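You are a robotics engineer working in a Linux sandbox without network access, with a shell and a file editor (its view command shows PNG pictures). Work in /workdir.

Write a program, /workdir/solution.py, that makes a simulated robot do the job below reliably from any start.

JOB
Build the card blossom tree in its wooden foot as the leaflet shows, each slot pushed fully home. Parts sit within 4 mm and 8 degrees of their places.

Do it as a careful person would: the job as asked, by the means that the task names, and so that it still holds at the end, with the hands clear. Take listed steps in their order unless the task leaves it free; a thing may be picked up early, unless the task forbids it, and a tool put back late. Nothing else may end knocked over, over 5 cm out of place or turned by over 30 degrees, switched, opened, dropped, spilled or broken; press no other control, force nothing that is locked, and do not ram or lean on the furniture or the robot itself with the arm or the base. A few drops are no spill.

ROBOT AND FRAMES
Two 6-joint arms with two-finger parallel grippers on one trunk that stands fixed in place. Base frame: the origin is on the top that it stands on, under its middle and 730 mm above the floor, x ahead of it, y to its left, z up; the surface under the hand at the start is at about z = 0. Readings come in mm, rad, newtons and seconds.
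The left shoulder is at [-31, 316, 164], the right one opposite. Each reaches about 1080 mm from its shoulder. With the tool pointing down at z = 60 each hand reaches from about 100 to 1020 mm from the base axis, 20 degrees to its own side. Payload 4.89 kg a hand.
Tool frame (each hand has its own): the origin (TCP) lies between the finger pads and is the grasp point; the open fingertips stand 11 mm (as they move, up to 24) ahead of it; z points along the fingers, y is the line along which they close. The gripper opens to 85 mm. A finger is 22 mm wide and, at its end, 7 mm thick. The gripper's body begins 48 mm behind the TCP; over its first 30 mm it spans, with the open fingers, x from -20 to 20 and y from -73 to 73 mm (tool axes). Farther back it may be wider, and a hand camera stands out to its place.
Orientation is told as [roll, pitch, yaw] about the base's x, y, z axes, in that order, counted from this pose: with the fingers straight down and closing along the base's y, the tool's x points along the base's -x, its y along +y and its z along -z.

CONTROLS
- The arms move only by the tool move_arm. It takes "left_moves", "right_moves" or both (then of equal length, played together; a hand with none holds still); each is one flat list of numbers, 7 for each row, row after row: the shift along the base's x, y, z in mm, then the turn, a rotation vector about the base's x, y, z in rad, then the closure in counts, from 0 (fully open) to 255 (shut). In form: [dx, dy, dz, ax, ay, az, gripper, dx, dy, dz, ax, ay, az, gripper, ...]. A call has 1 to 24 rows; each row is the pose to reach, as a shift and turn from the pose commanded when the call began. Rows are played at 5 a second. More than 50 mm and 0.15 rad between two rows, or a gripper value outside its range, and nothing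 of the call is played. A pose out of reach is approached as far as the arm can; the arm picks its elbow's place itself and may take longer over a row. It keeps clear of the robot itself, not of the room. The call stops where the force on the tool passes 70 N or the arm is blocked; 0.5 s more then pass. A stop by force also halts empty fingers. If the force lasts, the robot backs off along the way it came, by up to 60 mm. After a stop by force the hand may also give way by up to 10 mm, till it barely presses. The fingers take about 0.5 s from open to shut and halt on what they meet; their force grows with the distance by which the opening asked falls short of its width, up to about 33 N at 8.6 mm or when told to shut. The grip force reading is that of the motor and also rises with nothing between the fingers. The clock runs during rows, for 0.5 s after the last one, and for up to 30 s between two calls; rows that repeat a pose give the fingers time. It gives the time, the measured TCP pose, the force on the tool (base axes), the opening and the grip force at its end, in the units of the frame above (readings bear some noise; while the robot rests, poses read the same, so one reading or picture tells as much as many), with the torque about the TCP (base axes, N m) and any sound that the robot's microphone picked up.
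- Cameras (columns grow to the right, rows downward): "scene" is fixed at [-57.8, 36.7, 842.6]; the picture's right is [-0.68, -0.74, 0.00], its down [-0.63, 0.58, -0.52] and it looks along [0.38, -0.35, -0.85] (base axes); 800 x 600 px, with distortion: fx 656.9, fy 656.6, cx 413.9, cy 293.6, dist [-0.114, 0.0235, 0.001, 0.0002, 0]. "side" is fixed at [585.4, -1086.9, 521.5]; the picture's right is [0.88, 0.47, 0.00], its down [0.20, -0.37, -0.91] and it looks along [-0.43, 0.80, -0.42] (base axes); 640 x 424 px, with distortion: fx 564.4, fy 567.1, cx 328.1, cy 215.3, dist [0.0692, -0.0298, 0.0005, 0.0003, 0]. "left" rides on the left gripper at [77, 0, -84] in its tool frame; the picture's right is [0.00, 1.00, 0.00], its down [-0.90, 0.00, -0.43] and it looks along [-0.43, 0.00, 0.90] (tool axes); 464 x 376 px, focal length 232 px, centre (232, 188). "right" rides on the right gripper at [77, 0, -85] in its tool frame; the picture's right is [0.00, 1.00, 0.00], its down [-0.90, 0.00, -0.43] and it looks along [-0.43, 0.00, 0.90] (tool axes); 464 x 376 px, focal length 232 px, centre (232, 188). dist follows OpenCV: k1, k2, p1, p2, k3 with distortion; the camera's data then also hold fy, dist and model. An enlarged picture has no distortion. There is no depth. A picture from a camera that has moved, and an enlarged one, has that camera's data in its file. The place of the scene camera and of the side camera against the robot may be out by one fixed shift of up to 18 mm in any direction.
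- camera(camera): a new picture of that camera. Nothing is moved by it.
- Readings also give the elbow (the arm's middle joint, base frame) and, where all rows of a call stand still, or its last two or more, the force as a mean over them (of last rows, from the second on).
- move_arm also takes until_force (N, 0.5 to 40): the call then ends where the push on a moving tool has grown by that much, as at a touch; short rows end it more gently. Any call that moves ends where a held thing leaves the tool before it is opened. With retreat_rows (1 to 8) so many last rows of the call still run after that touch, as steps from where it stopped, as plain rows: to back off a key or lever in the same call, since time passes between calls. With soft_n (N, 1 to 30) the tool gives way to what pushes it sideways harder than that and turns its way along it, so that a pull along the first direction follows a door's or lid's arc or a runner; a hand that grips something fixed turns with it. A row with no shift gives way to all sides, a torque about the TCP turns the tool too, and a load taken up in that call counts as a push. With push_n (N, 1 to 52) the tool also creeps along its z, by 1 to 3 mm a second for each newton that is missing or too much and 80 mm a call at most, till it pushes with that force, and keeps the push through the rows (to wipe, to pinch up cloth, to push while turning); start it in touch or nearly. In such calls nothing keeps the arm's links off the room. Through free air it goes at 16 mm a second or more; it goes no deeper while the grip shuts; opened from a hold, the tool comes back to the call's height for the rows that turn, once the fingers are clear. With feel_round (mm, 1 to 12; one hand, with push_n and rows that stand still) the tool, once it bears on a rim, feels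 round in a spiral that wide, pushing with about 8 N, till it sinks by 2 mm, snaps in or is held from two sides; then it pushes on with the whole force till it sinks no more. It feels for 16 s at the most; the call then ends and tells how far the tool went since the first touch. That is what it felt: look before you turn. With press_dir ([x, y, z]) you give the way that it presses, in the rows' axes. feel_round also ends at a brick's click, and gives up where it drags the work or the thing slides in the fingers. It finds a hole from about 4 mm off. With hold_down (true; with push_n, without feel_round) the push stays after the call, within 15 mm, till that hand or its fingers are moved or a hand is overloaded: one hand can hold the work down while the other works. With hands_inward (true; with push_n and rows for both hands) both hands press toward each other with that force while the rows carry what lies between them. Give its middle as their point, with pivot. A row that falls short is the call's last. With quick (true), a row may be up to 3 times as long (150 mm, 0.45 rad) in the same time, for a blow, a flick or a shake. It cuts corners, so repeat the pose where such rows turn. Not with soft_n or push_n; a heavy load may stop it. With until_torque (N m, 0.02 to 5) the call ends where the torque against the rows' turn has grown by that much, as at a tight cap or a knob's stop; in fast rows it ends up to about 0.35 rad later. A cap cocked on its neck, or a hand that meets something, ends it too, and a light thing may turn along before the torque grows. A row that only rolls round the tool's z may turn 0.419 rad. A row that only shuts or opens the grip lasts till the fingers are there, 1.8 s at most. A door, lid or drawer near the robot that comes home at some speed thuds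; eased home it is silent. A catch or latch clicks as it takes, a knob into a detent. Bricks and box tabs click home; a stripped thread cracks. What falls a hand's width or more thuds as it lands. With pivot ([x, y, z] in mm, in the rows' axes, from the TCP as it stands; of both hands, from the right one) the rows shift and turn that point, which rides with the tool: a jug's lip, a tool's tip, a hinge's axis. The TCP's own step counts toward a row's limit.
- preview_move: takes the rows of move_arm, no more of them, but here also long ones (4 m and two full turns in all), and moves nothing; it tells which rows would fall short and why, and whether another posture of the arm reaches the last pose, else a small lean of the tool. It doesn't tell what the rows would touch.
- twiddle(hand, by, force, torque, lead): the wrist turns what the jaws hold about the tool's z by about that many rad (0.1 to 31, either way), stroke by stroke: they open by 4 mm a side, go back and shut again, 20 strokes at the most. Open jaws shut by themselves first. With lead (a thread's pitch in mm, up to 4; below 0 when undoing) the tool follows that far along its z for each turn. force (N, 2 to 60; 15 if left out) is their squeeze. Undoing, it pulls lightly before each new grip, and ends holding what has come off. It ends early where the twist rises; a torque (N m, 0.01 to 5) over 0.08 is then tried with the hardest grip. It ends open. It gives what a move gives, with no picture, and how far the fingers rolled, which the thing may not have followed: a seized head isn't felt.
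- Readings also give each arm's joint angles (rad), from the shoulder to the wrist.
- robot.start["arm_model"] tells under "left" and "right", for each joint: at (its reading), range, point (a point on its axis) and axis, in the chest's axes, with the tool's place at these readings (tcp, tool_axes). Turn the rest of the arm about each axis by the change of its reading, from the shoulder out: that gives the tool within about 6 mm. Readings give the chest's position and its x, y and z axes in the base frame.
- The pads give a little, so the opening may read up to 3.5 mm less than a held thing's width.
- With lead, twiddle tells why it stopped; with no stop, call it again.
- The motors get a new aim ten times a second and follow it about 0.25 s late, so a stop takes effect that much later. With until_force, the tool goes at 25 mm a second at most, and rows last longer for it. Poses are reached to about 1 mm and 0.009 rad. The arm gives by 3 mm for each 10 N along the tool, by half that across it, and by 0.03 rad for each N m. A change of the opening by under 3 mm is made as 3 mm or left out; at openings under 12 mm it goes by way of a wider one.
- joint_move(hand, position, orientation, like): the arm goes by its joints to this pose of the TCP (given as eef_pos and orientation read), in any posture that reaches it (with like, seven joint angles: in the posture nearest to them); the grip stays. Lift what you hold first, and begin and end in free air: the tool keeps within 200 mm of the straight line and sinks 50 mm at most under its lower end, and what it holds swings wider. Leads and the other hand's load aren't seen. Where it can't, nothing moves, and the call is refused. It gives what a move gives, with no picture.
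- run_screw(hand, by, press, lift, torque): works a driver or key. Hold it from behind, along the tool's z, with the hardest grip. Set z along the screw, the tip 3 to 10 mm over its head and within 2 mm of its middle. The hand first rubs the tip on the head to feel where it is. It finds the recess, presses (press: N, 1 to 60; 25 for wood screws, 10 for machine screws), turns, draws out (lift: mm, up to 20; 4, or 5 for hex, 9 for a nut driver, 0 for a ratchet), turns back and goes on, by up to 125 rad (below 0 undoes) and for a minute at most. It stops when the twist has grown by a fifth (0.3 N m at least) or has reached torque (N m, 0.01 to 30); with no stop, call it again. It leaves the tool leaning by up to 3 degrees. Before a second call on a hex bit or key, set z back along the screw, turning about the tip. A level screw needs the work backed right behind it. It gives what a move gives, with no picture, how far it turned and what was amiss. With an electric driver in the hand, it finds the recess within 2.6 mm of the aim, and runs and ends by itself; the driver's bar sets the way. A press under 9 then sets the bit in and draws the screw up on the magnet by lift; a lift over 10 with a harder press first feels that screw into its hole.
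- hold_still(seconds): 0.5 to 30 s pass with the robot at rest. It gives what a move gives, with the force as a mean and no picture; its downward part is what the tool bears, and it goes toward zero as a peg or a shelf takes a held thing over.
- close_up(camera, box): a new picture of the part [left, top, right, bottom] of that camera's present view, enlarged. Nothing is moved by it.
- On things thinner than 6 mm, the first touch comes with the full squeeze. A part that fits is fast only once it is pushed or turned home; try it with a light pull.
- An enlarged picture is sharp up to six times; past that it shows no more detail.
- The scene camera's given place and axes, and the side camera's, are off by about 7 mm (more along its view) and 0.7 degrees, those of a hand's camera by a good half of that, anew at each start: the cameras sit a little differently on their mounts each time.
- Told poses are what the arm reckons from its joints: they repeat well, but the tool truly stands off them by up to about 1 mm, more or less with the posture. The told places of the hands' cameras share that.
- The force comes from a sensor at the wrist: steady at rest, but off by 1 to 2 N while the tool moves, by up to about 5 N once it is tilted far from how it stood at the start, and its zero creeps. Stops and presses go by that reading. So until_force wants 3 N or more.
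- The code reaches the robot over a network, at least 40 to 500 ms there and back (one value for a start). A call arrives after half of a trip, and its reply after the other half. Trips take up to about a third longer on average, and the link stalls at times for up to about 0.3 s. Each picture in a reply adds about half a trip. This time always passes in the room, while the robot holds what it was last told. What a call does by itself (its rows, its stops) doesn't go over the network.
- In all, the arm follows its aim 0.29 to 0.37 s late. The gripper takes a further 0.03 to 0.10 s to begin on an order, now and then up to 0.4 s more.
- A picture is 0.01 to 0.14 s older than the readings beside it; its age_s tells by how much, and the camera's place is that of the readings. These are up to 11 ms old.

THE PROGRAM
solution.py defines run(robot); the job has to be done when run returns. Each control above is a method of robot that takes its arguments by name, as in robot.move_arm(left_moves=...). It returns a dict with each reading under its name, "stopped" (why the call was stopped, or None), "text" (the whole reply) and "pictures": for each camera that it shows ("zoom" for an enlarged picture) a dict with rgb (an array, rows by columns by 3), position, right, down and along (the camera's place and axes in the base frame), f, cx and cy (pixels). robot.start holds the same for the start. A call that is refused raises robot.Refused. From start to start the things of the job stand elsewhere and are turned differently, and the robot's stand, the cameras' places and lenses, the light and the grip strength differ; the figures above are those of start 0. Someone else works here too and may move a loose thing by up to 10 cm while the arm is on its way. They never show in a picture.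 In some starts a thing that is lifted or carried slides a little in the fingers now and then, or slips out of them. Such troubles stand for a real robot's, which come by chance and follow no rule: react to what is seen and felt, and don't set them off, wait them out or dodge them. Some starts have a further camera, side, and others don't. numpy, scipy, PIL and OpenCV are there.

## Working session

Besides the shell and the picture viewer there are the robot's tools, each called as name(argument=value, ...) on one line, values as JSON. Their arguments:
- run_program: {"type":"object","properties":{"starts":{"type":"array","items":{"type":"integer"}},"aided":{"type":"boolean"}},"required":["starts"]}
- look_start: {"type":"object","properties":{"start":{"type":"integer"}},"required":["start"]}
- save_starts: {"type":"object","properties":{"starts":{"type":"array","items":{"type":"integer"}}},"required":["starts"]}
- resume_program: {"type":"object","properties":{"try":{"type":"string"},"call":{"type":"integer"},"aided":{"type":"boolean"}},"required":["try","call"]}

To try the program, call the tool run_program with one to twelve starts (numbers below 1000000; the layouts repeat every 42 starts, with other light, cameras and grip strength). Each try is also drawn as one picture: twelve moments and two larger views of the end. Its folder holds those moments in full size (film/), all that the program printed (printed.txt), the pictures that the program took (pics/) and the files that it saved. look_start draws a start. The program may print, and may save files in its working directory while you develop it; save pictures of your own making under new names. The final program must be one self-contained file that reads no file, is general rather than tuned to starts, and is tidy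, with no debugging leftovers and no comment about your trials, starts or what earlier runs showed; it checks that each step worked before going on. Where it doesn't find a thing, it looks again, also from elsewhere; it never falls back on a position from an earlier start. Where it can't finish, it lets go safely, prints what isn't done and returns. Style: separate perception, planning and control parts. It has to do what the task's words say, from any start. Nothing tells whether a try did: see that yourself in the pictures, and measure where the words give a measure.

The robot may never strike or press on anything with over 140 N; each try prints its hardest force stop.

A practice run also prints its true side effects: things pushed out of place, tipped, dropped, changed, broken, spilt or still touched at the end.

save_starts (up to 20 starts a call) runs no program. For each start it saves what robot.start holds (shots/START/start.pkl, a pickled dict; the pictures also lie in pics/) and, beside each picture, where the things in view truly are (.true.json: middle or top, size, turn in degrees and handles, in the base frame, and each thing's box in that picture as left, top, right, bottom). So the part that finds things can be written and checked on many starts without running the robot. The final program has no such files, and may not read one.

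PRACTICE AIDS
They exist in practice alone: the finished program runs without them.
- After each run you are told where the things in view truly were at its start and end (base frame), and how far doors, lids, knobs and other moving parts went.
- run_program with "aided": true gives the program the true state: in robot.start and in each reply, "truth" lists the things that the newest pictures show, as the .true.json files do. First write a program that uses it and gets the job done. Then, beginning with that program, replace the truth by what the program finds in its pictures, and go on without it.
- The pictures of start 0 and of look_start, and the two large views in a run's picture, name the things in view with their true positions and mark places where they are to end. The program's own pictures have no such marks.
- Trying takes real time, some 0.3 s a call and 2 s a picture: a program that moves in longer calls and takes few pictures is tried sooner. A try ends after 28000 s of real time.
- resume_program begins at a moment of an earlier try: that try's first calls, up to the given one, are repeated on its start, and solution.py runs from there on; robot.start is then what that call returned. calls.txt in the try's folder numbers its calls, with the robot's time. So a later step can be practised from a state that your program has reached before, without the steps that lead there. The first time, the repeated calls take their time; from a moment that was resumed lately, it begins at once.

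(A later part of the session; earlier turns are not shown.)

```bash
cd /workdir; cat dev/src/80_job.py
```

```text
# ======================================================================================
# Control: the job
# ======================================================================================

MOST_SETBACKS = 36
MOST_DETOURS = 6
MOST_MISSES = 6
MOST_STROKES = 6
MOST_PULLS = 8
DRAG_LIFT, PINCH_LIFT = 2.0, 1.0
NUDGES = [(0, 0, 0), (0, 0, 0), (0, 1.5, 0), (0, -1.5, 0), (1.5, 0, 0), (-1.5, 0, 0)]
LIGHT_PUSH, SWEEP_PUSH, FIRM_PUSH = 3.5, 5.0, 10.0
BLOCK_WEIGHT = 2.3
ENGAGED, NEARLY_HOME, PAST_HOME = 7.0, 2.5, -3.2


class Changed(Trouble):
    """Things are no longer as the plan has them."""


class Vanished(Trouble):
    """A thing is nowhere near its place."""


class Missed(Trouble):
    """A part was not where the hand went for it."""

    def __init__(self, part):
        super().__init__(f"the hand missed {part}")
        self.part = part


class Stuck(Exception):
    """The job cannot be finished."""


def push_for(thing):
    """How hard a part may be pushed into its slot; a firm push on a branch would rock the tree."""
    return LIGHT_PUSH if thing.kind == "disc" else FIRM_PUSH


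def between_fingers(hold):
    """A part's pose in the tool frame, once the fingers have pressed it flat between them."""
    normal = np.sign(hold[1, 1]) * np.array([0.0, 1.0, 0.0])
    result = pose(turn=np.cross(hold[:3, 1], normal)) @ hold
    result[:3, 3] = hold[:3, 3] * (1, 0, 1)
    return result


class Job:
    """Carries out the plan step by step, and plans anew whenever a step turns out otherwise."""

    def __init__(self, robot):
        self.arms = Arms(robot)
        self.sight = Sight(robot)
        self.table = Scene(unpacked_kit(), {hand: ArmState(self.arms.joints(hand)) for hand in HANDS}, known=False)
        self.planned = self.table
        self.first_pictures = []
        self.origins = {}
        self.faults = []
        self.misses, self.strokes = collections.Counter(), collections.Counter()

    @property
    def scene(self):
        """The table as last seen, with the arms as they stand now."""
        scene = self.table
        for hand in HANDS:
            opening = max(self.arms.width(hand), CARD_THICKNESS)
            scene = scene.with_arm(hand, joints=self.arms.joints(hand), opening=opening)
        return scene

    # Getting about

    def travel(self, hand, joints):
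        """Takes an arm along a free path, round postures that the robot rules out. Tells whether it got there."""
        for _ in range(MOST_DETOURS):
            route = find_route(self.scene, hand, joints)
            if route is None:
                break
            for leg in route_legs(self.scene, hand, route):
                ruled_out = self.arms.out_of_reach(hand, leg)
                if ruled_out:
                    self.table = self.table.barring(hand, *inverse_kinematics(hand, ruled_out[:2])[0])
                    break
                self.arms.follow(hand, leg)
            else:
                return True
        return False

    def go_to(self, hand, tool):
        joints, reached = inverse_kinematics(hand, tool)
        if not (reached[0] and self.travel(hand, joints[0])):
            self.table = self.table.barring(hand, joints[0])
            raise Trouble(f"no free path for the {hand} arm")

    def rise(self, hand):
        self.arms.go_to_height(hand, lookout(self.scene, hand, self.arms.tool(hand))[2, 3], 10.0)

    def resting(self, hand):
        return joint_distance(self.arms.joints(hand), np.r_[REST[:5], self.arms.joints(hand)[5]]) < 60

    def rest(self, hand):
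        """Takes an arm back out of the way; the other one goes first if it bars the path."""
        def withdrawn(arm):
            roll = np.clip(self.arms.joints(arm)[5], -1.5, 1.5)
            return self.resting(arm) or self.travel(arm, np.r_[REST[:5], roll])

        if not (withdrawn(hand) or (withdrawn(OTHER[hand]) and withdrawn(hand))):
            raise Trouble(f"no free path back for the {hand} arm")

    def visit(self, hand, tools):
        """Brings a hand to a stop at each of these poses to which there is a free path."""
        for tool in tools:
            if self.travel(hand, inverse_kinematics(hand, tool)[0][0]):
                self.arms.pause()
                yield tool

    # Looking

    def overviews(self):
        """Takes wide and closer pictures from high above, round after round, and gives all that there are after each."""
        wide, close = [], []
        for views in SURVEY_ROUNDS:
            self.rest("right")
            for _ in self.visit("left", roomy_poses(self.scene, "left", [viewing_tool(*view) for view in views])):
                wide.append(self.sight.picture(self.scene, "left"))
                close.append(self.sight.picture(self.scene, "left", UPPER_MIDDLE))
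            if wide:
                yield wide, close

    def survey(self):
        """Finds all things, from further places if one does not show. Returns the pictures.

        At first they are taken strictly in turn, since the short rack looks like a part of the long one.
        """
        missing = ["rack5", "rack4", "stand", "foot", "leaflet"]
        for wide, close in self.overviews():
            for root in list(missing):
                found = self.sight.find_anywhere(self.scene, root, wide)
                if found:
                    self.table = found
                    missing.remove(root)
                elif not self.table.known:
                    break
            if not missing:
                self.table = replace(self.table, known=True)
                return wide + close
        raise Vanished(f"not found: {', '.join(missing)}")

    def examine(self, part, spot):
        """Takes a close look at a spot of the table from two sides. Tells whether the fallen disc is there."""
        for hand in HANDS:
            self.rest(OTHER[hand])
            views = self.visit(hand, views_of_fallen(self.scene.seated(part, None, spot), hand, part))
            pictures = [self.sight.picture_of(self.scene.seated(part, None, spot), hand, [part])
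                        for _ in itertools.islice(views, 2)]
            found = self.sight.fallen_pose(self.scene.seated(part, None, spot), part, pictures) if pictures else None
            if found is not None:
                self.table = self.table.seated(part, None, found)
                return True
        return False

    def seek(self, part):
        """Searches the table for a disc that has fallen."""
        for wide, close in self.overviews():
            spots = self.sight.fallen_discs(self.scene, part, close + wide, self.first_pictures)
            if any(self.examine(part, spot) for spot in spots):
                return

    def calibrate(self, hand, pictures):
        self.rest(OTHER[hand])
        things = self.table.things
        middle = 0.65 * things["foot"].pose[:3, 3] + 0.35 * things["rack5"].pose[:3, 3] + 30 * UP
        views = views_around(self.scene, hand, middle, ((240, 300, 380, 450), (380, 450, 300)), 0.3)
        pictures = pictures + [self.sight.picture(self.scene, hand) for _ in self.visit(hand, views)]
        if len(pictures) < 2:
            raise Stuck(f"no room to calibrate the {hand} camera")
        self.table = self.sight.calibrate(self.scene, hand, pictures)

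    def check_plan(self):
        for root in ROOTS:
            distance, angle = gap(self.table.things[root].pose, self.planned.things[root].pose)
            if distance > 5 or angle > 0.05:
                raise Changed(f"the {root} has moved")

    def look(self, hand, name):
        """Finds a thing, and all that stands with it, exactly."""
        root = self.table.root(name)
        self.arms.pause()
        fit = self.sight.look(self.scene, hand, root)
        if fit.score(self.table.group(root)) < SURE_SCORE:
            self.table = self.sight.glance(self.scene, hand)
            fit = self.sight.look(self.scene, hand, root)
        if fit.score(self.table.group(root)) < LEAST_SCORE:
            raise Vanished(f"the {root} is not where it was") if root in ROOTS else Missed(root)
        self.table = replace(self.table, things=fit.things)
        return fit

    def measure_hold(self, hand, root):
        """Finds with the other hand's camera how a part sits in the fingers: where it is, or else held up to it."""
        viewer, part = OTHER[hand], self.table.arms[hand].part
        elsewhere = self.visit(hand, itertools.islice(showing_poses(self.scene, hand, root), 3))
        for _ in itertools.chain([self.arms.tool(hand)], elsewhere):
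            found = None
            for _ in self.visit(viewer, views_of_load(self.scene, viewer, root)[:4]):
                found = self.sight.held_pose(self.scene, viewer, part, root)
                if found is not None:
                    self.table = self.table.with_arm(hand, hold=inverse(self.arms.tool(hand)) @ found)
                    break
            self.rest(viewer)
            if found is not None:
                return

    def inspect(self):
        """Looks at the tree from its sides, and notes the parts that do not show in their seats."""
        self.rest("right")
        group = self.table.group("foot")
        views = views_around(self.scene, "left", self.table.things["foot"].pose[:3, 3] + 120 * UP, [(300, 400, 520)], 0.8)
        pictures = [self.sight.picture_of(self.scene, "left", group) for _ in self.visit("left", views[:4])]
        if not pictures:
            raise Stuck("no room to inspect the tree")
        self.faults = self.sight.badly_seated(self.scene, pictures)

    # Steps

    def approach(self, hand, name, aim, rise, point):
        """Lines a hand up over a pose near a thing; aim gives that pose from the table as last seen."""
        self.rest(OTHER[hand])
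        hover = shifted(aim(), rise * UP)
        close_by = gap(self.arms.tool(hand), hover)[0] < 40
        self.go_to(hand, hover if close_by else lookout(self.scene, hand, hover))
        self.arms.pause()
        self.table = self.sight.glance(self.scene, hand)
        self.check_plan()
        if self.arms.go_to_height(hand, aim()[2, 3] + rise, 12.0, 8.0):
            raise Bumped(f"the {hand} hand met something")
        self.look(hand, name)
        self.check_plan()
        self.arms.align(hand, shifted(aim(), rise * UP), point)
        self.arms.tare(hand)

    def take_hold(self, step):
        """Shuts the fingers on a seated part."""
        def aim():
            return self.table.loosened(step.part) @ step.grasp.tool

        self.arms.open(step.hand, WORK_OPENING)
        self.approach(step.hand, step.part, aim, step.rise, (0, 0, FINGERTIP))
        met_something = self.arms.go_to_height(step.hand, aim()[2, 3], 4.0, 5.0)
        if met_something or not self.arms.grip(step.hand):
            self.let_go(step.hand, aim()[2, 3] + step.rise)
            raise Missed(step.part)

    def let_go(self, hand, height):
        self.arms.release(hand)
        self.arms.go_to_height(hand, height, 9.0)

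    def pick(self, step):
        self.take_hold(step)
        self.lift(step, between_fingers(inverse(self.arms.tool(step.hand)) @ self.table.things[step.part].pose))

    def lift(self, step, hold):
        """Lifts a gripped part. If its block comes along, both are set down again."""
        hand, origin = step.hand, self.table.things[step.part]
        self.origins[step.part], self.misses[step.part] = origin, 0
        self.table = self.table.taken(hand, step.part, hold)
        self.arms.shift(hand, step.rise * UP, 7.0)
        if self.arms.load(hand) > BLOCK_WEIGHT / 2:
            self.arms.pause()
        if self.arms.load(hand) > BLOCK_WEIGHT:
            hover = self.arms.height(hand)
            self.arms.shift(hand, -step.rise * UP, 3.0, FIRM_PUSH)
            self.table = self.table.seated(step.part, origin.on, origin.seat)
            self.let_go(hand, hover)
            raise Changed(f"{step.part} is jammed in its slot")
        self.rise(hand)

    def pinch(self, step):
        """Sets the open fingertips down around a lying disc, and lifts it by its rim."""
        def aim():
            return self.table.things[step.part].pose @ step.grasp.tool

        hand = step.hand
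        self.arms.open(hand, PINCH_OPENING)
        self.approach(hand, step.part, aim, step.rise, (0, 0, FINGERTIP))
        if not self.arms.go_to_height(hand, aim()[2, 3] + 6, 4.0, 5.0):
            self.arms.go_to_height(hand, aim()[2, 3] - 8, 1.0, LIGHT_PUSH)
        set_down = abs(self.arms.height(hand) - aim()[2, 3]) < 5
        self.arms.shift(hand, PINCH_LIFT * UP, 2.0)
        if not (set_down and self.arms.grip(hand, 2 * DISC_RADIUS)):
            self.arms.open(hand, PINCH_OPENING)
            raise Missed(step.part)
        self.lift(step, inverse(self.arms.tool(hand)) @ self.table.things[step.part].pose)

    def reach_down(self, hand, tool):
        """Lowers shut fingers to a pose."""
        self.rest(OTHER[hand])
        self.arms.open(hand, 0.0)
        self.go_to(hand, shifted(tool, STROKE_RISE * UP))
        if self.arms.shift(hand, -STROKE_RISE * UP, 6.0, 6.0):
            raise Bumped(f"the {hand} hand met something")

    def end_stroke(self, step):
        """Lifts the fingers, and finds the disc that they have moved."""
        self.arms.shift(step.hand, STROKE_RISE * UP, 9.0)
        self.arms.release(step.hand)
        if not self.examine(step.part, step.goal):
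            raise Missed(step.part)

    def topple(self, step):
        self.reach_down(step.hand, step.tool)
        self.arms.shift(step.hand, step.way, 4.0, FIRM_PUSH)
        self.end_stroke(step)

    def sweep(self, step):
        """Reaches in from where the disc is to end, presses on it and draws it back along that way."""
        hand = step.hand
        self.reach_down(hand, shifted(step.tool, step.way))
        if self.arms.shift(hand, -step.way, 5.0, 6.0):
            raise Bumped(f"the {hand} hand met something")
        floor = self.table.floor(self.table.things[step.part].pose[:3, 3])
        self.arms.go_to_height(hand, floor + PINCH_HEIGHT - 8, 1.0, LIGHT_PUSH)
        self.arms.shift(hand, step.way, 3.0, push_n=SWEEP_PUSH, press_dir=[0, 0, -1])
        self.end_stroke(step)

    def take_over(self, step):
        hand, giver = step.hand, OTHER[step.hand]
        self.rest(hand)
        self.arms.open(hand, WORK_OPENING)
        self.go_to(giver, step.place @ inverse(self.table.arms[giver].hold))
        self.go_to(hand, shifted(step.place @ step.grasp.tool, step.rise * UP))
        self.arms.pause()
        aim = self.scene.pose_of(step.part) @ step.grasp.tool
        self.arms.align(hand, shifted(aim, step.rise * UP), (0, 0, FINGERTIP))
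        if self.arms.go_to_height(hand, aim[2, 3], 4.0, 5.0) or not self.arms.grip(hand):
            self.let_go(hand, aim[2, 3] + step.rise)
            raise Missed(step.part)
        hold = inverse(self.arms.tool(hand)) @ self.scene.pose_of(step.part)
        self.table = self.table.with_arm(giver, part=None, hold=None).taken(hand, step.part, between_fingers(hold))
        self.arms.release(giver)
        self.arms.shift(hand, step.rise * UP, 7.0)

    def place(self, step):
        hand, hold, thing = step.hand, self.table.arms[step.hand].hold, self.table.things[step.part]

        def aim():
            nudge = pose(NUDGES[self.misses[step.part] % len(NUDGES)])
            return mating_pose(self.table, step) @ nudge @ inverse(hold)

        self.approach(hand, step.on, aim, step.rise, apply(hold, (0, 0, thing.shape.outline[:, 1].min())))
        home, highest = aim()[2, 3], lookout(self.scene, hand, self.arms.tool(hand))[2, 3]
        self.arms.push_down(hand, home, push_for(thing))
        short_by = self.arms.height(hand) - home
        if not PAST_HOME < short_by <= ENGAGED:
            self.arms.go_to_height(hand, min(home + step.rise + np.clip(short_by, 0, 30), highest), 7.0)
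            self.misses[step.part] += 1
            self.look(hand, step.on)
            self.measure_hold(hand, self.table.root(step.on))
            raise Changed(f"{step.part} did not go into its slot")
        self.table = self.table.seated(step.part, step.on, step.seat)
        self.let_go(hand, home + step.rise)
        if self.look(hand, step.part).support[step.part] < LEAST_SCORE or short_by > NEARLY_HOME:
            self.inspect()
            if self.faults:
                raise Changed(f"{self.faults[0]} does not sit well")

    def press(self, step):
        self.misses[step.part] += 1
        self.take_hold(step)
        height = self.arms.height(step.hand)
        self.arms.shift(step.hand, -ENGAGED * UP, 1.45, push_for(self.table.things[step.part]))
        self.let_go(step.hand, height + step.rise)
        self.inspect()

    def drag(self, step):
        hand, root = step.hand, self.table.root(step.part)
        self.take_hold(step)
        hover = self.arms.height(hand) + step.rise
        self.arms.shift(hand, DRAG_LIFT * UP, 2.0)
        hold = inverse(self.arms.tool(hand)) @ self.table.things[root].pose
        for _ in range(MOST_PULLS):
            change = step.goal @ inverse(self.table.things[root].pose)
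            self.arms.slide(hand, change @ self.arms.tool(hand), 3.0, FIRM_PUSH)
            moved = self.arms.tool(hand) @ hold
            self.table = self.table.moved(root, level_pose(*moved[:2, 3], yaw_of(moved)))
            distance, angle = gap(self.table.things[root].pose, step.goal)
            if distance < 1.5 and angle < 0.02:
                break
        self.let_go(hand, hover)
        self.look(hand, root)

    def perform(self, step):
        actions = {Pick: self.pick, Place: self.place, Drag: self.drag, Press: self.press,
                   Topple: self.topple, Sweep: self.sweep, Pinch: self.pinch, TakeOver: self.take_over}
        actions[type(step)](step)
        self.planned = after(self.planned, [step])
        self.check_plan()

    # The whole

    def get_ready(self):
        """Finds the things and calibrates the cameras, as far as that is still to be done."""
        if not self.table.known:
            self.first_pictures = self.survey()
        for hand in HANDS:
            if hand not in self.sight.calibrated:
                self.calibrate(hand, self.first_pictures if hand == "left" else [])

    def next_steps(self):
        """The steps to take now; none once the tree is finished and inspected."""
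        self.planned = self.scene
        tight = replace(self.planned, least_room=TIGHT_ROOM)
        for name in self.faults:
            steps = plan_press(tight, name) if name in tight.things and self.misses[name] < MOST_MISSES - 1 else []
            if steps:
                return steps
        for name, thing in tight.things.items():
            if thing.fallen and not held_parts(tight) and not retrievable(self.planned, name):
                self.strokes[name] += 1
                steps = self.strokes[name] <= MOST_STROKES and (plan_stroke(self.planned, name) or plan_stroke(tight, name))
                if steps:
                    return steps
                if not retrievable(tight, name):
                    self.table = self.table.without(name)
                    return self.next_steps()
        hopeless = [part for part in held_parts(tight) if self.misses[part] >= MOST_MISSES]
        for scene in () if hopeless else (self.planned, tight):
            steps = plan_job(scene)
            if steps is not None:
                return steps
        for part in hopeless or held_parts(tight):
            self.misses[part] = 0
            steps = plan_put_back(tight, tight.things[part].on, self.origins[part])
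            if steps:
                return steps
        if any(arm.barred for arm in tight.arms.values()):
            self.table = self.table.with_arm("left", barred=()).with_arm("right", barred=())
            return self.next_steps()
        raise Stuck("there is no way to go on")

    def back_off(self, hand, trouble):
        """Lifts a hand clear. Later plans avoid a posture in which it was stopped or could not see."""
        if isinstance(trouble, (Blocked, Vanished)):
            self.table = self.table.barring(hand, self.arms.joints(hand))
        with contextlib.suppress(Blocked):
            self.rise(hand)
        if self.arms.holding[hand] and isinstance(trouble, Bumped):
            self.misses[self.table.arms[hand].part] += 1
            self.measure_hold(hand, "foot")

    def recover(self, trouble):
        """Brings the hands clear and the picture of the table up to date."""
        for hand in HANDS:
            part = self.table.arms[hand].part
            if part is None:
                self.arms.release(hand)
            elif not self.arms.holding[hand]:
                self.table = self.table.seated(part, self.origins[part].on, self.origins[part].seat)
            if not isinstance(trouble, Changed) and not self.resting(hand):
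                self.back_off(hand, trouble)
        if isinstance(trouble, (Vanished, Bumped)) and self.table.known:
            with contextlib.suppress(Vanished):
                self.survey()
        if isinstance(trouble, Missed):
            self.reckon_with_miss(trouble.part)

    def reckon_with_miss(self, part):
        """A disc that was carried and is not in its place is sought; a part that cannot be had is given up."""
        self.misses[part] += 1
        thing = self.table.things[part]
        if thing.on in HANDS:
            return
        if self.misses[part] >= MOST_MISSES:
            self.table = self.table.without(part)
        elif part in self.origins and thing.kind == "disc":
            self.seek(part)

    def build(self):
        """Works until the tree is finished and has been inspected."""
        for hand in HANDS:
            self.arms.shift(hand, 150 * UP, 30.0)
            self.arms.open(hand, WORK_OPENING)
        trouble, inspected = None, False
        for _ in range(MOST_SETBACKS):
            try:
                if trouble:
                    self.recover(trouble)
                trouble = None
                self.get_ready()
                steps = self.next_steps()
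                if inspected and not steps:
                    return
                for step in steps:
                    self.perform(step)
                inspected = not steps
                if inspected:
                    self.inspect()
            except Trouble as setback:
                print(f"Setback: {setback}.")
                trouble = setback
        raise Stuck("there were too many setbacks")

    def set_down(self, hand):
        """Gets rid of the part in a hand: back where it came from, or else on a free spot of the table."""
        part = self.table.arms[hand].part
        self.planned = self.scene
        with contextlib.suppress(Trouble):
            for step in plan_put_back(self.planned, hand, self.origins[part]):
                self.perform(step)
        for tool in self.visit(hand, free_spots(self.scene, hand) if self.arms.holding[hand] else []):
            self.arms.shift(hand, -60 * UP, 3.0, FIRM_PUSH)
            self.table = self.table.with_arm(hand, part=None, hold=None).without(part)
            self.let_go(hand, tool[2, 3] + 60)
            break

    def wind_up(self):
        """Leaves the hands empty and clear of the table."""
        for hand in HANDS:
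            with contextlib.suppress(Trouble, Stuck):
                if self.arms.holding[hand] and self.table.arms[hand].part:
                    self.set_down(hand)
                self.arms.release(hand)
                self.rest(hand)

    def shortcomings(self):
        things = self.table.things
        return ([f"the {card} card is not in the foot" for card in CARDS if card not in things or things[card].on != "foot"]
                + [f"a tip of the {tip.card} card lacks its {tip.colour} disc" for tip in open_tips(self.table)]
                + [f"{name} does not show in its seat" for name in self.faults])


def run(robot):
    job = Job(robot)
    try:
        job.build()
    except (Stuck, Trouble) as reason:
        print(f"Stopping: {reason}.")
    job.wind_up()
    shortcomings = job.shortcomings()
    print("Not done: " + "; ".join(shortcomings) + "." if shortcomings else "The tree is built.")
```

```bash
cd /workdir; cat dev/src/65_job_plan.py
```

```text
# ======================================================================================
# Planning: which hand takes which part, and how
# ======================================================================================

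WORK_OPENING, PINCH_OPENING = 17.0, 58.0
PINCH_HEIGHT = 19.5
OFF_TABLE = 5.0
STEEP = 0.8
STROKE_RISE = 60.0
GOOD_ROOM = np.array([22.0, 6.5, 8.0])
TIGHT_ROOM = (4.0, 0.5, 0.5)
TOUCHING_ROOM = (0.0, -5.0, -30.0)
HOVER_ROOM = 18.0
SECURE_DEPTH = 32
LONGEST_DRAG = 42.0
WIDEST_TWIST = 0.35
DRAG_COST = 8.0
FAIR_COST = 34.0
WAITING_COST = 4.0
RETRIEVAL_BONUS = 40.0


@dataclass(frozen=True, eq=False)
class Grasp:
    """The tool's pose in the frame of a part, and how awkward that is."""
    tool: np.ndarray
    cost: float


@dataclass(frozen=True)
class Pick:
    """Takes a part out of its seat; rise is the height over the seat at which the hand hovers."""
    hand: str
    part: str
    grasp: Grasp
    rise: float


@dataclass(frozen=True)
class Place:
    """Puts the part in a hand into a seat, which is a pose in the frame of what it is to rest on."""
    hand: str
    part: str
    on: str
    seat: np.ndarray
    rise: float


@dataclass(frozen=True)
class Drag(Pick):
    """Draws a thing over the table to a goal, by a part that sits in it."""
    goal: np.ndarray


@dataclass(frozen=True)
class Press(Pick):
    """Grips a part that sits badly and pushes it home."""


@dataclass(frozen=True)
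class Pinch(Pick):
    """Takes a lying disc by its rim."""


@dataclass(frozen=True)
class TakeOver(Pick):
    """Takes a disc by its faces out of the other hand, which holds it up at a place."""
    place: np.ndarray


@dataclass(frozen=True)
class Topple:
    """Pushes a fallen disc over with shut fingers, from a tool pose along a way, so that it comes to lie at a goal."""
    hand: str
    part: str
    tool: np.ndarray
    way: np.ndarray
    goal: np.ndarray


@dataclass(frozen=True)
class Sweep(Topple):
    """Draws a fallen disc along, with the tool at a pose that sets the fingertips on it."""


def shallowness(shape, tool):
    """By how much a grasp falls short of the depth at which a part that slides down stays between the pads."""
    pad = itertools.product(np.linspace(-0.5, 0.5, 7) * FINGER_WIDTH, [0], np.linspace(-12, FINGERTIP, 10))
    pad = apply(tool, list(pad))
    slid = pad[:, ::2] + np.outer(np.arange(SECURE_DEPTH), (0, 1))[:, None]
    return np.logical_or.accumulate((shape.outline_distance(slid) > 0).all(1)).sum()


def grasps_round(kind, spots):
    """Grasps that lean in a part's plane, the handiest first.

    A spot is (x, z, how far beside it the fingers pass, how far beyond it they reach, cost); its mirror image is one too.
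    """
    grasps = []
    for x, z, aside, depth, cost in sorted(set(spots) | {(-x, z, -aside, *rest) for x, z, aside, *rest in spots}):
        for lean, roll in itertools.product(range(-60, 61, 15), (0, np.pi)):
            tool = pose((x, 0, z), (0, np.radians(lean), 0)) @ pose((aside, 0, FINGERTIP - depth), (0, 0, roll)) @ TOOL_DOWN
            grasps.append(Grasp(tool, cost + (lean / 20) ** 2 + 0.45 * shallowness(SHAPES[kind], tool)))
    return sorted(grasps, key=lambda grasp: grasp.cost)


BRANCH_SPOTS = [(55, 149, 0, 16, 6), (105, 109, 0, 16, 14)]
GRASPS = {"short": grasps_round("short", [(0, 110, 0, 19, 0), (0, 118, 0, 12, 0)] + BRANCH_SPOTS),
          "tall": grasps_round("tall", [(0, 185, 0, 19, 0), (0, 193, 0, 12, 0)] + BRANCH_SPOTS),
          "disc": grasps_round("disc", [(6.5, 4, 11, 11, 0), (0, 0, 0, -5, 0)])}
RIM_GRASPS = [Grasp(inverse(resting(0)) @ level_pose(0, 0, np.radians(twist + side), PINCH_HEIGHT) @ TOOL_DOWN, abs(twist) / 10)
              for twist in range(-50, 51, 10) for side in (-90, 90)]


def cost_of(option):
    return option[0]


def passage(scenes, hand, joints, reached, touching=()):
    """Gaps (3, n) in all these scenes along a line of joint angles, as far as the arm can follow it."""
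    smooth = np.r_[True, np.abs(np.diff(joints, axis=0)).max(1) < 0.3]
    joints = joints[np.logical_and.accumulate(reached & smooth)]
    gaps = np.full((3, len(joints)), FAR)
    for scene in scenes:
        if len(joints):
            gaps = np.minimum(gaps, scene.clearances(hand, joints, touching, alone=True))
        roomy = np.logical_and.accumulate((gaps.T >= scene.least_room).all(1))
        joints, gaps = joints[roomy], gaps[:, roomy]
    return gaps


def tightness(gaps):
    return 6 * (np.maximum(1 - gaps.min(1) / GOOD_ROOM, 0) ** 2).sum()


def blindness(scene, tool, root):
    """The cost of a pose from which the fingers hide much of a thing."""
    thing = scene.things[root]
    points, gripper = apply(thing.pose, thing.shape.edges.points), placed_spheres(tool[None], hand_spheres(10.0))[0]
    seen = in_view(tool, points) & ~spheres_hide(gripper, (tool @ CAMERA_MOUNT)[:3, 3], points)
    return 60 * max(0.55 - seen.mean(), 0)


def crosses_short_card(thing):
    return thing.kind == "tall" and thing.on == "foot"


def freeing_rise(thing):
    """The lift that takes a seated part well clear of its seat."""
    return 150.0 if crosses_short_card(thing) else 45.0


@functools.lru_cache(maxsize=None)
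def plausible_grasps(scene, hand, name):
    """The grasps with which a hand can stand at a seated part, and can see the seat from above."""
    thing = scene.things[name]
    grasps = GRASPS[thing.kind]
    tools = thing.pose @ np.array([grasp.tool for grasp in grasps])
    joints, good = postures(scene, hand, tools)
    good &= in_view(tools, thing.pose[:3, 3] - freeing_rise(thing) * UP)
    if good.any():
        gaps = scene.with_arm(hand, opening=WORK_OPENING).clearances(hand, joints[good], alone=True)
        good[good] = (np.transpose(gaps) >= scene.least_room).all(1)
    return set(itertools.compress(grasps, good))


@functools.lru_cache(maxsize=None)
def access(scene, hand, name, grasp):
    """Cost of taking a seated part out, or of putting it in, and the height to hover over its seat."""
    thing = scene.things[name]
    first = round(freeing_rise(thing) / 15)
    rises = 15.0 * np.arange(first + 7)
    tools = shifted(thing.pose @ grasp.tool, np.outer(rises, UP))
    scenes = scene.with_arm(hand, opening=WORK_OPENING), scene.taken(hand, name, inverse(grasp.tool))
    supports = (thing.on, "short") if crosses_short_card(thing) else (thing.on,)
    gaps = passage(scenes, hand, *postures(scene, hand, tools), supports)
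    if gaps.shape[1] <= first:
        return np.inf, None
    room = np.minimum(gaps[1:, first:].min(0), HOVER_ROOM)
    hover = first + np.argmax(room > room.max() - 2)
    unseen = blindness(scene, tools[hover], thing.on) if thing.kind in CARDS else 0.0
    return tightness(gaps[:, :hover + 1]) + unseen, rises[hover]


def best_transfer(source, target, hand, name, limit=np.inf):
    """Cost and grasp for taking a part from its seat in one scene to its seat in another."""
    best = None
    if source.arms[hand].part or source.things[name].on in HANDS:
        return np.inf, None
    for grasp in GRASPS[source.things[name].kind]:
        if grasp.cost >= limit:
            break
        if not all(grasp in plausible_grasps(scene, hand, name) for scene in (source, target)):
            continue
        cost = grasp.cost + access(source, hand, name, grasp)[0]
        if cost < limit:
            cost += access(target, hand, name, grasp)[0]
        if cost < limit:
            limit, best = cost, grasp
    return (limit if best else np.inf), best


@functools.lru_cache(maxsize=None)
def rim_pinches(scene, hand, name):
    """The ways in which a hand can get a fallen disc by its rim, the best first: each a hold and the steps to it."""
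    thing, options = scene.things[name], []
    if thing.on == hand:
        return [(scene.arms[hand].hold, [])]
    for grasp in RIM_GRASPS if thing.lying and not held_parts(scene) else ():
        tools = shifted(thing.pose @ grasp.tool, np.outer((OFF_TABLE, 20, 35, 50, 65), UP))
        gaps = passage([scene.with_arm(hand, opening=PINCH_OPENING)], hand, *postures(scene, hand, tools))
        if gaps.shape[1] == len(tools):
            options.append((grasp.cost + tightness(gaps), inverse(grasp.tool), [Pinch(hand, name, grasp, 50.0)]))
    return [option[1:] for option in sorted(options, key=cost_of)]


def open_spots(scene):
    """Places (x, y) in front of the robot, those first that lie farthest from all things."""
    spheres = np.array(list(itertools.product(range(200, 500, 70), range(-550, 60, 75), [0.0], [150.0])))
    return spheres[np.argsort(-scene.thing_gaps(spheres, held_parts(scene))), :2]


def meeting_place(scene, taker, grasp):
    """A pose at which the other hand can hold its disc upright for this one to take; or None."""
    giver, scene = OTHER[taker], scene.with_arm(taker, joints=REST, opening=WORK_OPENING)
    hold = scene.arms[giver].hold
    fingers = (placed_spheres(tool[None], hand_spheres(scene.arms[hand].opening))
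               for hand, tool in ((taker, grasp.tool), (giver, inverse(hold))))
    if sphere_gaps(*fingers).min() < 4:
        return None
    places = np.array([level_pose(*spot, yaw, height) for height in (300, 420) for spot in open_spots(scene)
                       for yaw in np.arange(8) * np.pi / 4])
    places = places[postures(scene, taker, places @ grasp.tool)[1]]
    for tool in roomy_poses(scene, giver, places @ inverse(hold)):
        meeting = scene.with_arm(giver, joints=inverse_kinematics(giver, tool)[0][0])
        joints, good = postures(scene, taker, shifted(tool @ hold @ grasp.tool, np.outer((0, 30, 60, 90), UP)))
        if good.all() and (np.transpose(meeting.clearances(taker, joints)) > (TRAVEL_ROOM, 3.0, 0.0)).all():
            return tool @ hold
    return None


def retrieve(source, target, hand, name):
    """Cost and steps for a fallen disc: the other hand lifts it by its rim and holds it up for this one."""
    giver, thing = OTHER[hand], target.things[name]
    pinches = rim_pinches(source, giver, name)
    grasps = [grasp for grasp in GRASPS["disc"] if pinches and grasp in plausible_grasps(target, hand, name)]
    for grasp, (hold, steps) in itertools.product(grasps, pinches):
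        cost, rise = access(target, hand, name, grasp)
        lifted = source.taken(giver, name, hold).with_arm(giver, opening=2 * DISC_RADIUS)
        place = meeting_place(lifted, hand, grasp) if np.isfinite(cost) else None
        if place is not None:
            handing_on = [TakeOver(hand, name, grasp, 60.0, place), Place(hand, name, thing.on, thing.seat, rise)]
            return grasp.cost + cost - RETRIEVAL_BONUS, steps + handing_on
    return np.inf, []


def carry(source, target, hand, name, limit=np.inf):
    """Cost and steps for one part, from where it is in one scene to its seat in another."""
    thing = source.things[name]
    if thing.fallen or (thing.on in HANDS and source.arms[thing.on].opening > DISC_RADIUS):
        return retrieve(source, target, hand, name)
    if source.arms[hand].part == name:
        cost, grasp, steps = None, Grasp(inverse(source.arms[hand].hold), 0.0), []
    else:
        cost, grasp = best_transfer(source, target, hand, name, limit)
        if grasp is None:
            return np.inf, []
        steps = [Pick(hand, name, grasp, access(source, hand, name, grasp)[1])]
    placing, rise = access(target, hand, name, grasp)
    return (cost if steps else placing), steps + [Place(hand, name, target.things[name].on, target.things[name].seat, rise)]


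def cheapest_carry(source, targets, hands, name, limit=np.inf):
    best = (np.inf, [])
    for hand, target in itertools.product(hands, targets):
        option = carry(source, target, hand, name, min(limit, best[0]))
        if option[0] < best[0]:
            best = option
    return best


def quarter_in_foot(scene, card):
    return round(wrap(yaw_of(scene.things[card].pose) - yaw_of(scene.things["foot"].pose)) / (np.pi / 2))


def dragged(scene, name, goal):
    return scene if goal is None else scene.moved(name, goal)


def after(scene, steps):
    """The scene once these steps are done."""
    for step in steps:
        if isinstance(step, Place):
            scene = scene.seated(step.part, step.on, step.seat)
        elif isinstance(step, Drag):
            scene = scene.moved(scene.root(step.part), step.goal)
    return scene


def plan_drag(scene, name, goal, hands=HANDS):
    """Cost and steps for drawing a thing on the table to a goal, if it has one."""
    if goal is None:
        return 0.0, []
    way = goal[:3, 3] - scene.things[name].pose[:3, 3]
    parts = [part for part, thing in scene.things.items() if thing.on == name]
    if not parts:
        return np.inf, []
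    handle = "tall" if "tall" in parts else max(parts, key=lambda part: scene.things[part].pose[:3, 3] @ way)
    moved = scene.moved(name, goal)
    cost, grasp, hand = min((best_transfer(scene, moved, hand, handle, 12.0) + (hand,) for hand in hands), key=cost_of)
    if grasp is None:
        return np.inf, []
    return DRAG_COST + cost / 2, [Drag(hand, handle, grasp, access(scene, hand, handle, grasp)[1], goal)]


def plan_cards(scene, quarter, goal, limit):
    """Cost and steps for the cards that are not in the foot yet, and for drawing the foot to its goal.

    quarter tells the short card's slot.
    """
    if scene.things["tall"].on == "foot":
        return plan_drag(scene, "foot", goal)
    started = scene.things["short"].on == "foot"
    halves = [scene] if started else [scene.seated("short", "foot", foot_seat(quarter + turn)) for turn in (0, 2)]
    half = dragged(halves[0], "foot", goal)
    trees = [half.seated("tall", "foot", foot_seat(quarter + turn)) for turn in (1, 3)]

    def short_card(source, targets, hands, room):
        cost, steps = (0.0, []) if started else cheapest_carry(source, targets, hands, "short", room)
        more, drag = plan_drag(after(source, steps), "foot", goal, hands) if cost < room else (0.0, [])
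        return cost + more, steps + drag

    cost, tall = cheapest_carry(half, trees, HANDS, "tall", limit)
    more, short = short_card(scene, halves, HANDS, limit - cost)
    best = (cost + more, short + tall)
    if started or held_parts(scene):
        return best
    # The short card in the foot can bar the way back to the stand: then both are taken out first.
    no_short, no_tall = scene.without("short"), scene.without("tall")
    halves = [half.without("tall") for half in halves]
    for hand, tall_first in itertools.product(HANDS, (False, True)):
        room = min(limit, best[0]) - WAITING_COST
        cost, tall = cheapest_carry(scene if tall_first else no_short, trees, [hand], "tall", room)
        more, short = short_card(no_tall if tall_first else scene, halves, [OTHER[hand]], room - cost)
        if cost + more < room:
            picks = tall[:1] + short[:1] if tall_first else short[:1] + tall[:1]
            best = (cost + more + WAITING_COST, picks + short[1:] + tall[1:])
    return best


def open_tips(scene):
    """The tips without a disc, in the leaflet's order."""
    return [tip for tip in TIPS
            if not any(thing.on == tip.card and gap(thing.seat, tip.seat())[0] < 1 for thing in scene.things.values())]


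def on_tip(scene, name, tip):
    """The two scenes with a disc on a tip."""
    return [scene.seated(name, tip.card, tip.seat() @ level_pose(0, 0, turn)) for turn in (0, np.pi)]


def plan_disc(scene, tip):
    """Cost and steps for one tip, if a disc is left for it. Each hand favours the discs on its own side."""
    discs = [name for name, thing in scene.things.items() if thing.colour == tip.colour and thing.on not in CARDS]
    best = (np.inf if discs else 0.0, [])
    discs = [name for name in discs if name in held_parts(scene)] or discs
    for hand, handicap in zip(HANDS, (0.0, 1.5)):
        for name in sorted(discs, key=lambda name: scene.things[name].pose[1, 3] * MIRROR[hand][1]):
            cost, steps = cheapest_carry(scene, on_tip(scene, name, tip), [hand], name, best[0] - handicap - 0.5)
            if cost + handicap < best[0]:
                best = (cost + handicap, steps)
    return best


def plan_discs(scene, limit=np.inf):
    """Cost and steps for the open tips. A tip that the others bar is served first among its colour."""
    tips = open_tips(scene)
    for _ in range(4):
        cost, steps = 0.0, []
        for tip in tips:
            more, disc_steps = plan_disc(after(scene, steps), tip)
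            cost, steps = cost + more, steps + disc_steps
            if cost >= limit:
                break
        else:
            return cost, steps
        first = [other.colour for other in tips].index(tip.colour)
        if np.isfinite(cost) or tips[first] == tip:
            break
        tips.insert(first, tips.pop(tips.index(tip)))
    return np.inf, []


def free_goals(scene, name, distances, directions, twists=(0,)):
    """Poses close to its home to which a thing can be drawn over the table without meeting another."""
    group = scene.group(name)
    outline, _ = sample_outline(SHAPES[name].footprint[:, :2], 12.0)
    spheres = [np.c_[outline, np.tile((20.0, 2.0), (len(outline), 1))]]
    spheres += [placed_spheres((inverse(scene.things[name].pose) @ scene.things[part].pose)[None],
                               scene.things[part].shape.spheres())[0] for part in group if part != name]
    robot = np.concatenate([MAST_SPHERES] + [pedestal_spheres(hand) for hand in HANDS])
    for distance, direction, twist in itertools.product(distances, directions, twists):
        goal = scene.things[name].seat @ level_pose(distance * np.cos(direction), distance * np.sin(direction), twist)
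        passed = placed_spheres(np.array([blend(scene.things[name].pose, goal, 0.5), goal]), np.concatenate(spheres))
        if min(scene.thing_gaps(passed, group).min(), sphere_gaps(passed, robot).min()) > 6:
            yield goal


def free_rack(scene, rack):
    """Steps after which each disc of a rack can be taken."""
    def open_to_a_hand(then):
        return all(any(np.isfinite(best_transfer(then, then, hand, disc)[0]) for hand in HANDS)
                   for disc in then.group(rack) if disc != rack)

    if not held_parts(scene) and not open_to_a_hand(scene):
        for goal in free_goals(scene, rack, [LONGEST_DRAG], (np.pi / 2, -np.pi / 2)):
            cost, steps = plan_drag(scene, rack, goal)
            if np.isfinite(cost) and open_to_a_hand(after(scene, steps)):
                return steps
    return []


def with_cards_in(scene, quarter):
    """The scene as it will be once both cards are in the foot."""
    for turn, card in enumerate(CARDS):
        if scene.things[card].on != "foot":
            scene = scene.seated(card, "foot", foot_seat(quarter + turn))
    return scene


def roomy_foot_goals(scene, quarter):
    """Some goals for the foot, the first of which leave the hands most ways to reach the tree's tips."""
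    def ways(goal):
        tree = with_cards_in(scene.moved("foot", goal), quarter)
        tips = [tip for tip in open_tips(tree) if tip.colour == "pink"] or open_tips(tree)
        trials = [tree.with_thing("trial", Thing("disc", np.eye(4))).seated("trial", tip.card, tip.seat()) for tip in tips]
        return min((sum(len(plausible_grasps(trial, hand, "trial")) for hand in HANDS) for trial in trials), default=1)

    def distance_from_arm(goal):
        return np.linalg.norm(goal[:3, 3] - ARM_BASE)

    goals = free_goals(scene, "foot", (LONGEST_DRAG / 2, LONGEST_DRAG), np.arange(16) * np.pi / 8,
                       (0, WIDEST_TWIST, -WIDEST_TWIST))
    rated = [(ways(goal), goal) for goal in sorted(goals, key=distance_from_arm, reverse=True)[:36]]
    return [goal for count, goal in sorted(rated, key=cost_of, reverse=True) if count][:12]


def plan_trunk(scene):
    """The steps that put the cards in, with the foot where its tips can be reached; or None."""
    quarters = [quarter_in_foot(scene, "short")] if scene.things["short"].on == "foot" else [0, 1]
    best_cost, best_steps, trees = 1000.0, None, []

    def foot_goals():
        yield None
        for number, goal in enumerate(roomy_foot_goals(scene, quarters[0]) if best_cost > FAIR_COST else ()):
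            if best_cost > FAIR_COST + 2 * (number + 1):
                yield goal

    for goal in foot_goals():
        for quarter in quarters:
            disc_cost = plan_discs(with_cards_in(dragged(scene, "foot", goal), quarter), best_cost)[0]
            if disc_cost < best_cost:
                trees.append((disc_cost, quarter, goal))
                cost, steps = plan_cards(scene, quarter, goal, best_cost - disc_cost)
                if disc_cost + cost < best_cost:
                    best_cost, best_steps = disc_cost + cost, steps
    if best_cost < FAIR_COST + 2 * DRAG_COST:
        return best_steps
    for stand_goal in free_goals(scene, "stand", [LONGEST_DRAG], np.arange(8) * np.pi / 4):
        drag_cost, drag = plan_drag(scene, "stand", stand_goal)
        for disc_cost, quarter, goal in sorted(trees, key=cost_of)[:6]:
            spent = drag_cost + disc_cost
            if spent < best_cost:
                cost, steps = plan_cards(after(scene, drag), quarter, goal, best_cost - spent)
                if spent + cost < best_cost:
                    best_cost, best_steps = spent + cost, drag + steps
    return best_steps


def plan_job(scene):
    """The steps that finish the tree, or None. Things that stand too tight are drawn aside a little."""
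    for cached in (access, plausible_grasps, rim_pinches, lowest_heading):
        cached.cache_clear()
    if any(card not in scene.things for card in CARDS):
        return None
    steps = []
    for rack in RACKS:
        steps += free_rack(after(scene, steps), rack)
    trunk = plan_trunk(after(scene, steps))
    if trunk is None:
        return None
    cost, discs = plan_discs(after(scene, steps + trunk))
    return steps + trunk + discs if np.isfinite(cost) else None


def plan_put_back(scene, hand, origin):
    """The step that returns the part in a hand to the seat that it came from, if there is a way."""
    name = scene.arms[hand].part
    seats = [origin.seat @ level_pose(0, 0, turn) for turn in (0, np.pi) if origin.on]
    return cheapest_carry(scene, [scene.seated(name, origin.on, seat) for seat in seats], [hand], name)[1]


def retrievable(scene, name):
    """Whether a fallen disc can be brought to a tip that takes its colour."""
    return any(cheapest_carry(scene, on_tip(scene, name, tip), HANDS, name)[1]
               for tip in open_tips(scene) if tip.colour == scene.things[name].colour)


def touches_at(point, asides):
    """Hands and tool poses with which shut fingers reach down to a point, or so far beside it; the most upright first."""
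    leans, yaws = (0, 0.35, -0.35, 0.6, -0.6, 0.85, -0.85), np.arange(24) * np.pi / 12
    return [(hand, level_pose(*point[:2], yaw, point[2]) @ pose((np.sign(lean) * aside, 0, 0), (0, lean, 0))
             @ pose((-np.sign(lean) * FINGER_WIDTH / 2, 0, FINGERTIP)) @ TOOL_DOWN)
            for aside, lean, yaw, hand in itertools.product(asides, leans, yaws, HANDS)]


def able_to_follow(scene, touches, shifts):
    """Those touches from which the shut fingers are free to make these shifts."""
    for hand, tool in touches:
        shut = scene.with_arm(hand, opening=0.0)
        if passage([shut], hand, *postures(scene, hand, shifted(tool, shifts))).shape[1] == len(shifts):
            yield hand, tool


def room_for_disc(scene, name, centres):
    """The gaps around a disc that is drawn through these places; no block bars one that starts on top of a block."""
    skip = [name, *BLOCKS] if scene.floor(centres[0]) else [name]
    return scene.thing_gaps(np.c_[centres, np.full(len(centres), DISC_RADIUS)], skip)


def plan_topple(scene, name):
    """The step that lays a standing or steeply leaning disc flat, if there is a way."""
    thing, rises = scene.things[name], np.outer(np.linspace(0, STROKE_RISE, 4), UP)
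    centre, overhang = thing.pose[:3, 3], DISC_RADIUS * np.cos(thing.tilt)
    upper_faces = [face for face in (thing.pose[:3, 1], -thing.pose[:3, 1]) if face[2] > -0.25]
    falls = [(outward, scene.laid_flat(centre + (overhang + DISC_RADIUS) * outward))
             for outward in unit(upper_faces * np.array([1, 1, 0]))]
    for outward, goal in sorted(falls, key=lambda fall: -room_for_disc(scene, name, [fall[1][:3, 3]])[0]):
        way = (2 * overhang + 50) * outward
        behind_top = centre + (resting(thing.tilt)[2, 3] - 9) * UP - (overhang + 22) * outward
        touches = able_to_follow(scene, touches_at(behind_top, [0]), rises)
        for hand, tool in able_to_follow(scene.without(name), touches, np.r_[np.linspace(0 * way, way, 6), way + rises]):
            return [Topple(hand, name, tool, way, goal)]
    return []


def plan_sweep(scene, name):
    """The step that draws a lying or slightly leaning disc to where it can be retrieved, or else into the open."""
    thing, others = scene.things[name], scene.without(name)
    flat = thing.pose if thing.lying else scene.laid_flat(thing.pose[:3, 3])
    raised = (thing.pose[2, 3] - flat[2, 3] + 14 * np.tan(thing.tilt)) * UP
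    touches = touches_at(flat[:3, 3] + (CARD_THICKNESS / 2 + OFF_TABLE) * UP, (0, 12))
    touches = list(able_to_follow(others, touches, np.array([0 * raised, raised])))
    most_room, steps = room_for_disc(scene, name, [flat[:3, 3]])[0] + 10, []
    for distance, direction in itertools.product((35, 60, 110, 170, 240) if touches else (), np.arange(32) * np.pi / 16):
        way = distance * np.array([np.cos(direction), np.sin(direction), 0])
        line = np.linspace(0 * way, way, distance // 10 + 1)
        gaps, floors = room_for_disc(scene, name, flat[:3, 3] + line), scene.floor(flat[:3, 3] + line)
        goal = shifted(flat, way + (floors[-1] - floors[0]) * UP)
        room = room_for_disc(scene, name, [goal[:3, 3]])[0]
        if gaps.min() < min(gaps[0], 3) - 1 or room < 8 or np.diff(floors).max() > 0:
            continue
        will_do = retrievable(scene.moved(name, goal), name)
        if will_do or room > most_room:
            shifts = np.r_[line, way + np.outer(np.linspace(0, STROKE_RISE, 4), UP) + raised]
            for hand, tool in itertools.islice(able_to_follow(others, touches, shifts), 1):
                most_room, steps = room, [Sweep(hand, name, shifted(tool, raised), way, goal)]
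                if will_do:
                    return steps
    return steps


def plan_stroke(scene, name):
    """The step that brings a fallen disc nearer to being retrieved, if there is a way."""
    return plan_topple(scene, name) if scene.things[name].tilt > STEEP else plan_sweep(scene, name)


def plan_press(scene, name):
    """The step that pushes a part home, if there is a way."""
    return [Press(pick.hand, name, pick.grasp, pick.rise) for pick in cheapest_carry(scene, [scene], HANDS, name)[1][:1]]


def mating_pose(scene, step):
    """Where to set a part down. The tall card meets both the foot and the short card, which has some play in it."""
    seat = scene.things[step.on].pose @ step.seat
    if (step.part, step.on) != ("tall", "foot"):
        return seat
    crossing = (0, 0, CROSSING_HEIGHT)
    return shifted(seat, (apply(scene.things["short"].pose, crossing) - apply(seat, crossing)) * (0.5, 0.5, 0))


def free_spots(scene, hand):
    """Tool poses that hold a hand's part just over a free spot of the table, the roomiest first."""
    arm = scene.arms[hand]
    upright = pose(-scene.things[arm.part].shape.outline[:, 1].min() * UP)
    standing = FACE_UP if arm.opening > DISC_RADIUS else upright
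    places = [level_pose(*spot, yaw, 30) @ standing for spot in open_spots(scene) for yaw in np.arange(6) * np.pi / 3]
    return roomy_poses(scene, hand, places @ inverse(arm.hold))


def lookout(scene, hand, hover):
    """The highest pose straight over a hovering hand's that leaves it as much room, and a free way there."""
    tools = shifted(hover, np.outer(np.arange(0, 121, 10), UP))
    joints, reached = inverse_kinematics(hand, tools)
    bars = bar_gaps(scene.arms[hand], joints)
    gaps = passage([replace(scene, least_room=TOUCHING_ROOM)], hand, joints, reached & (bars >= bars[0]))
    first = gaps[:, :1]
    passable = np.logical_and.accumulate(((gaps >= np.minimum(first, GOOD_ROOM[:, None]) - 1) | (first < 0)).all(0))
    enough = passable & (gaps >= np.minimum(first, HOVER_ROOM) - 1).all(0)
    return tools[np.flatnonzero(enough).max(initial=0)]
```

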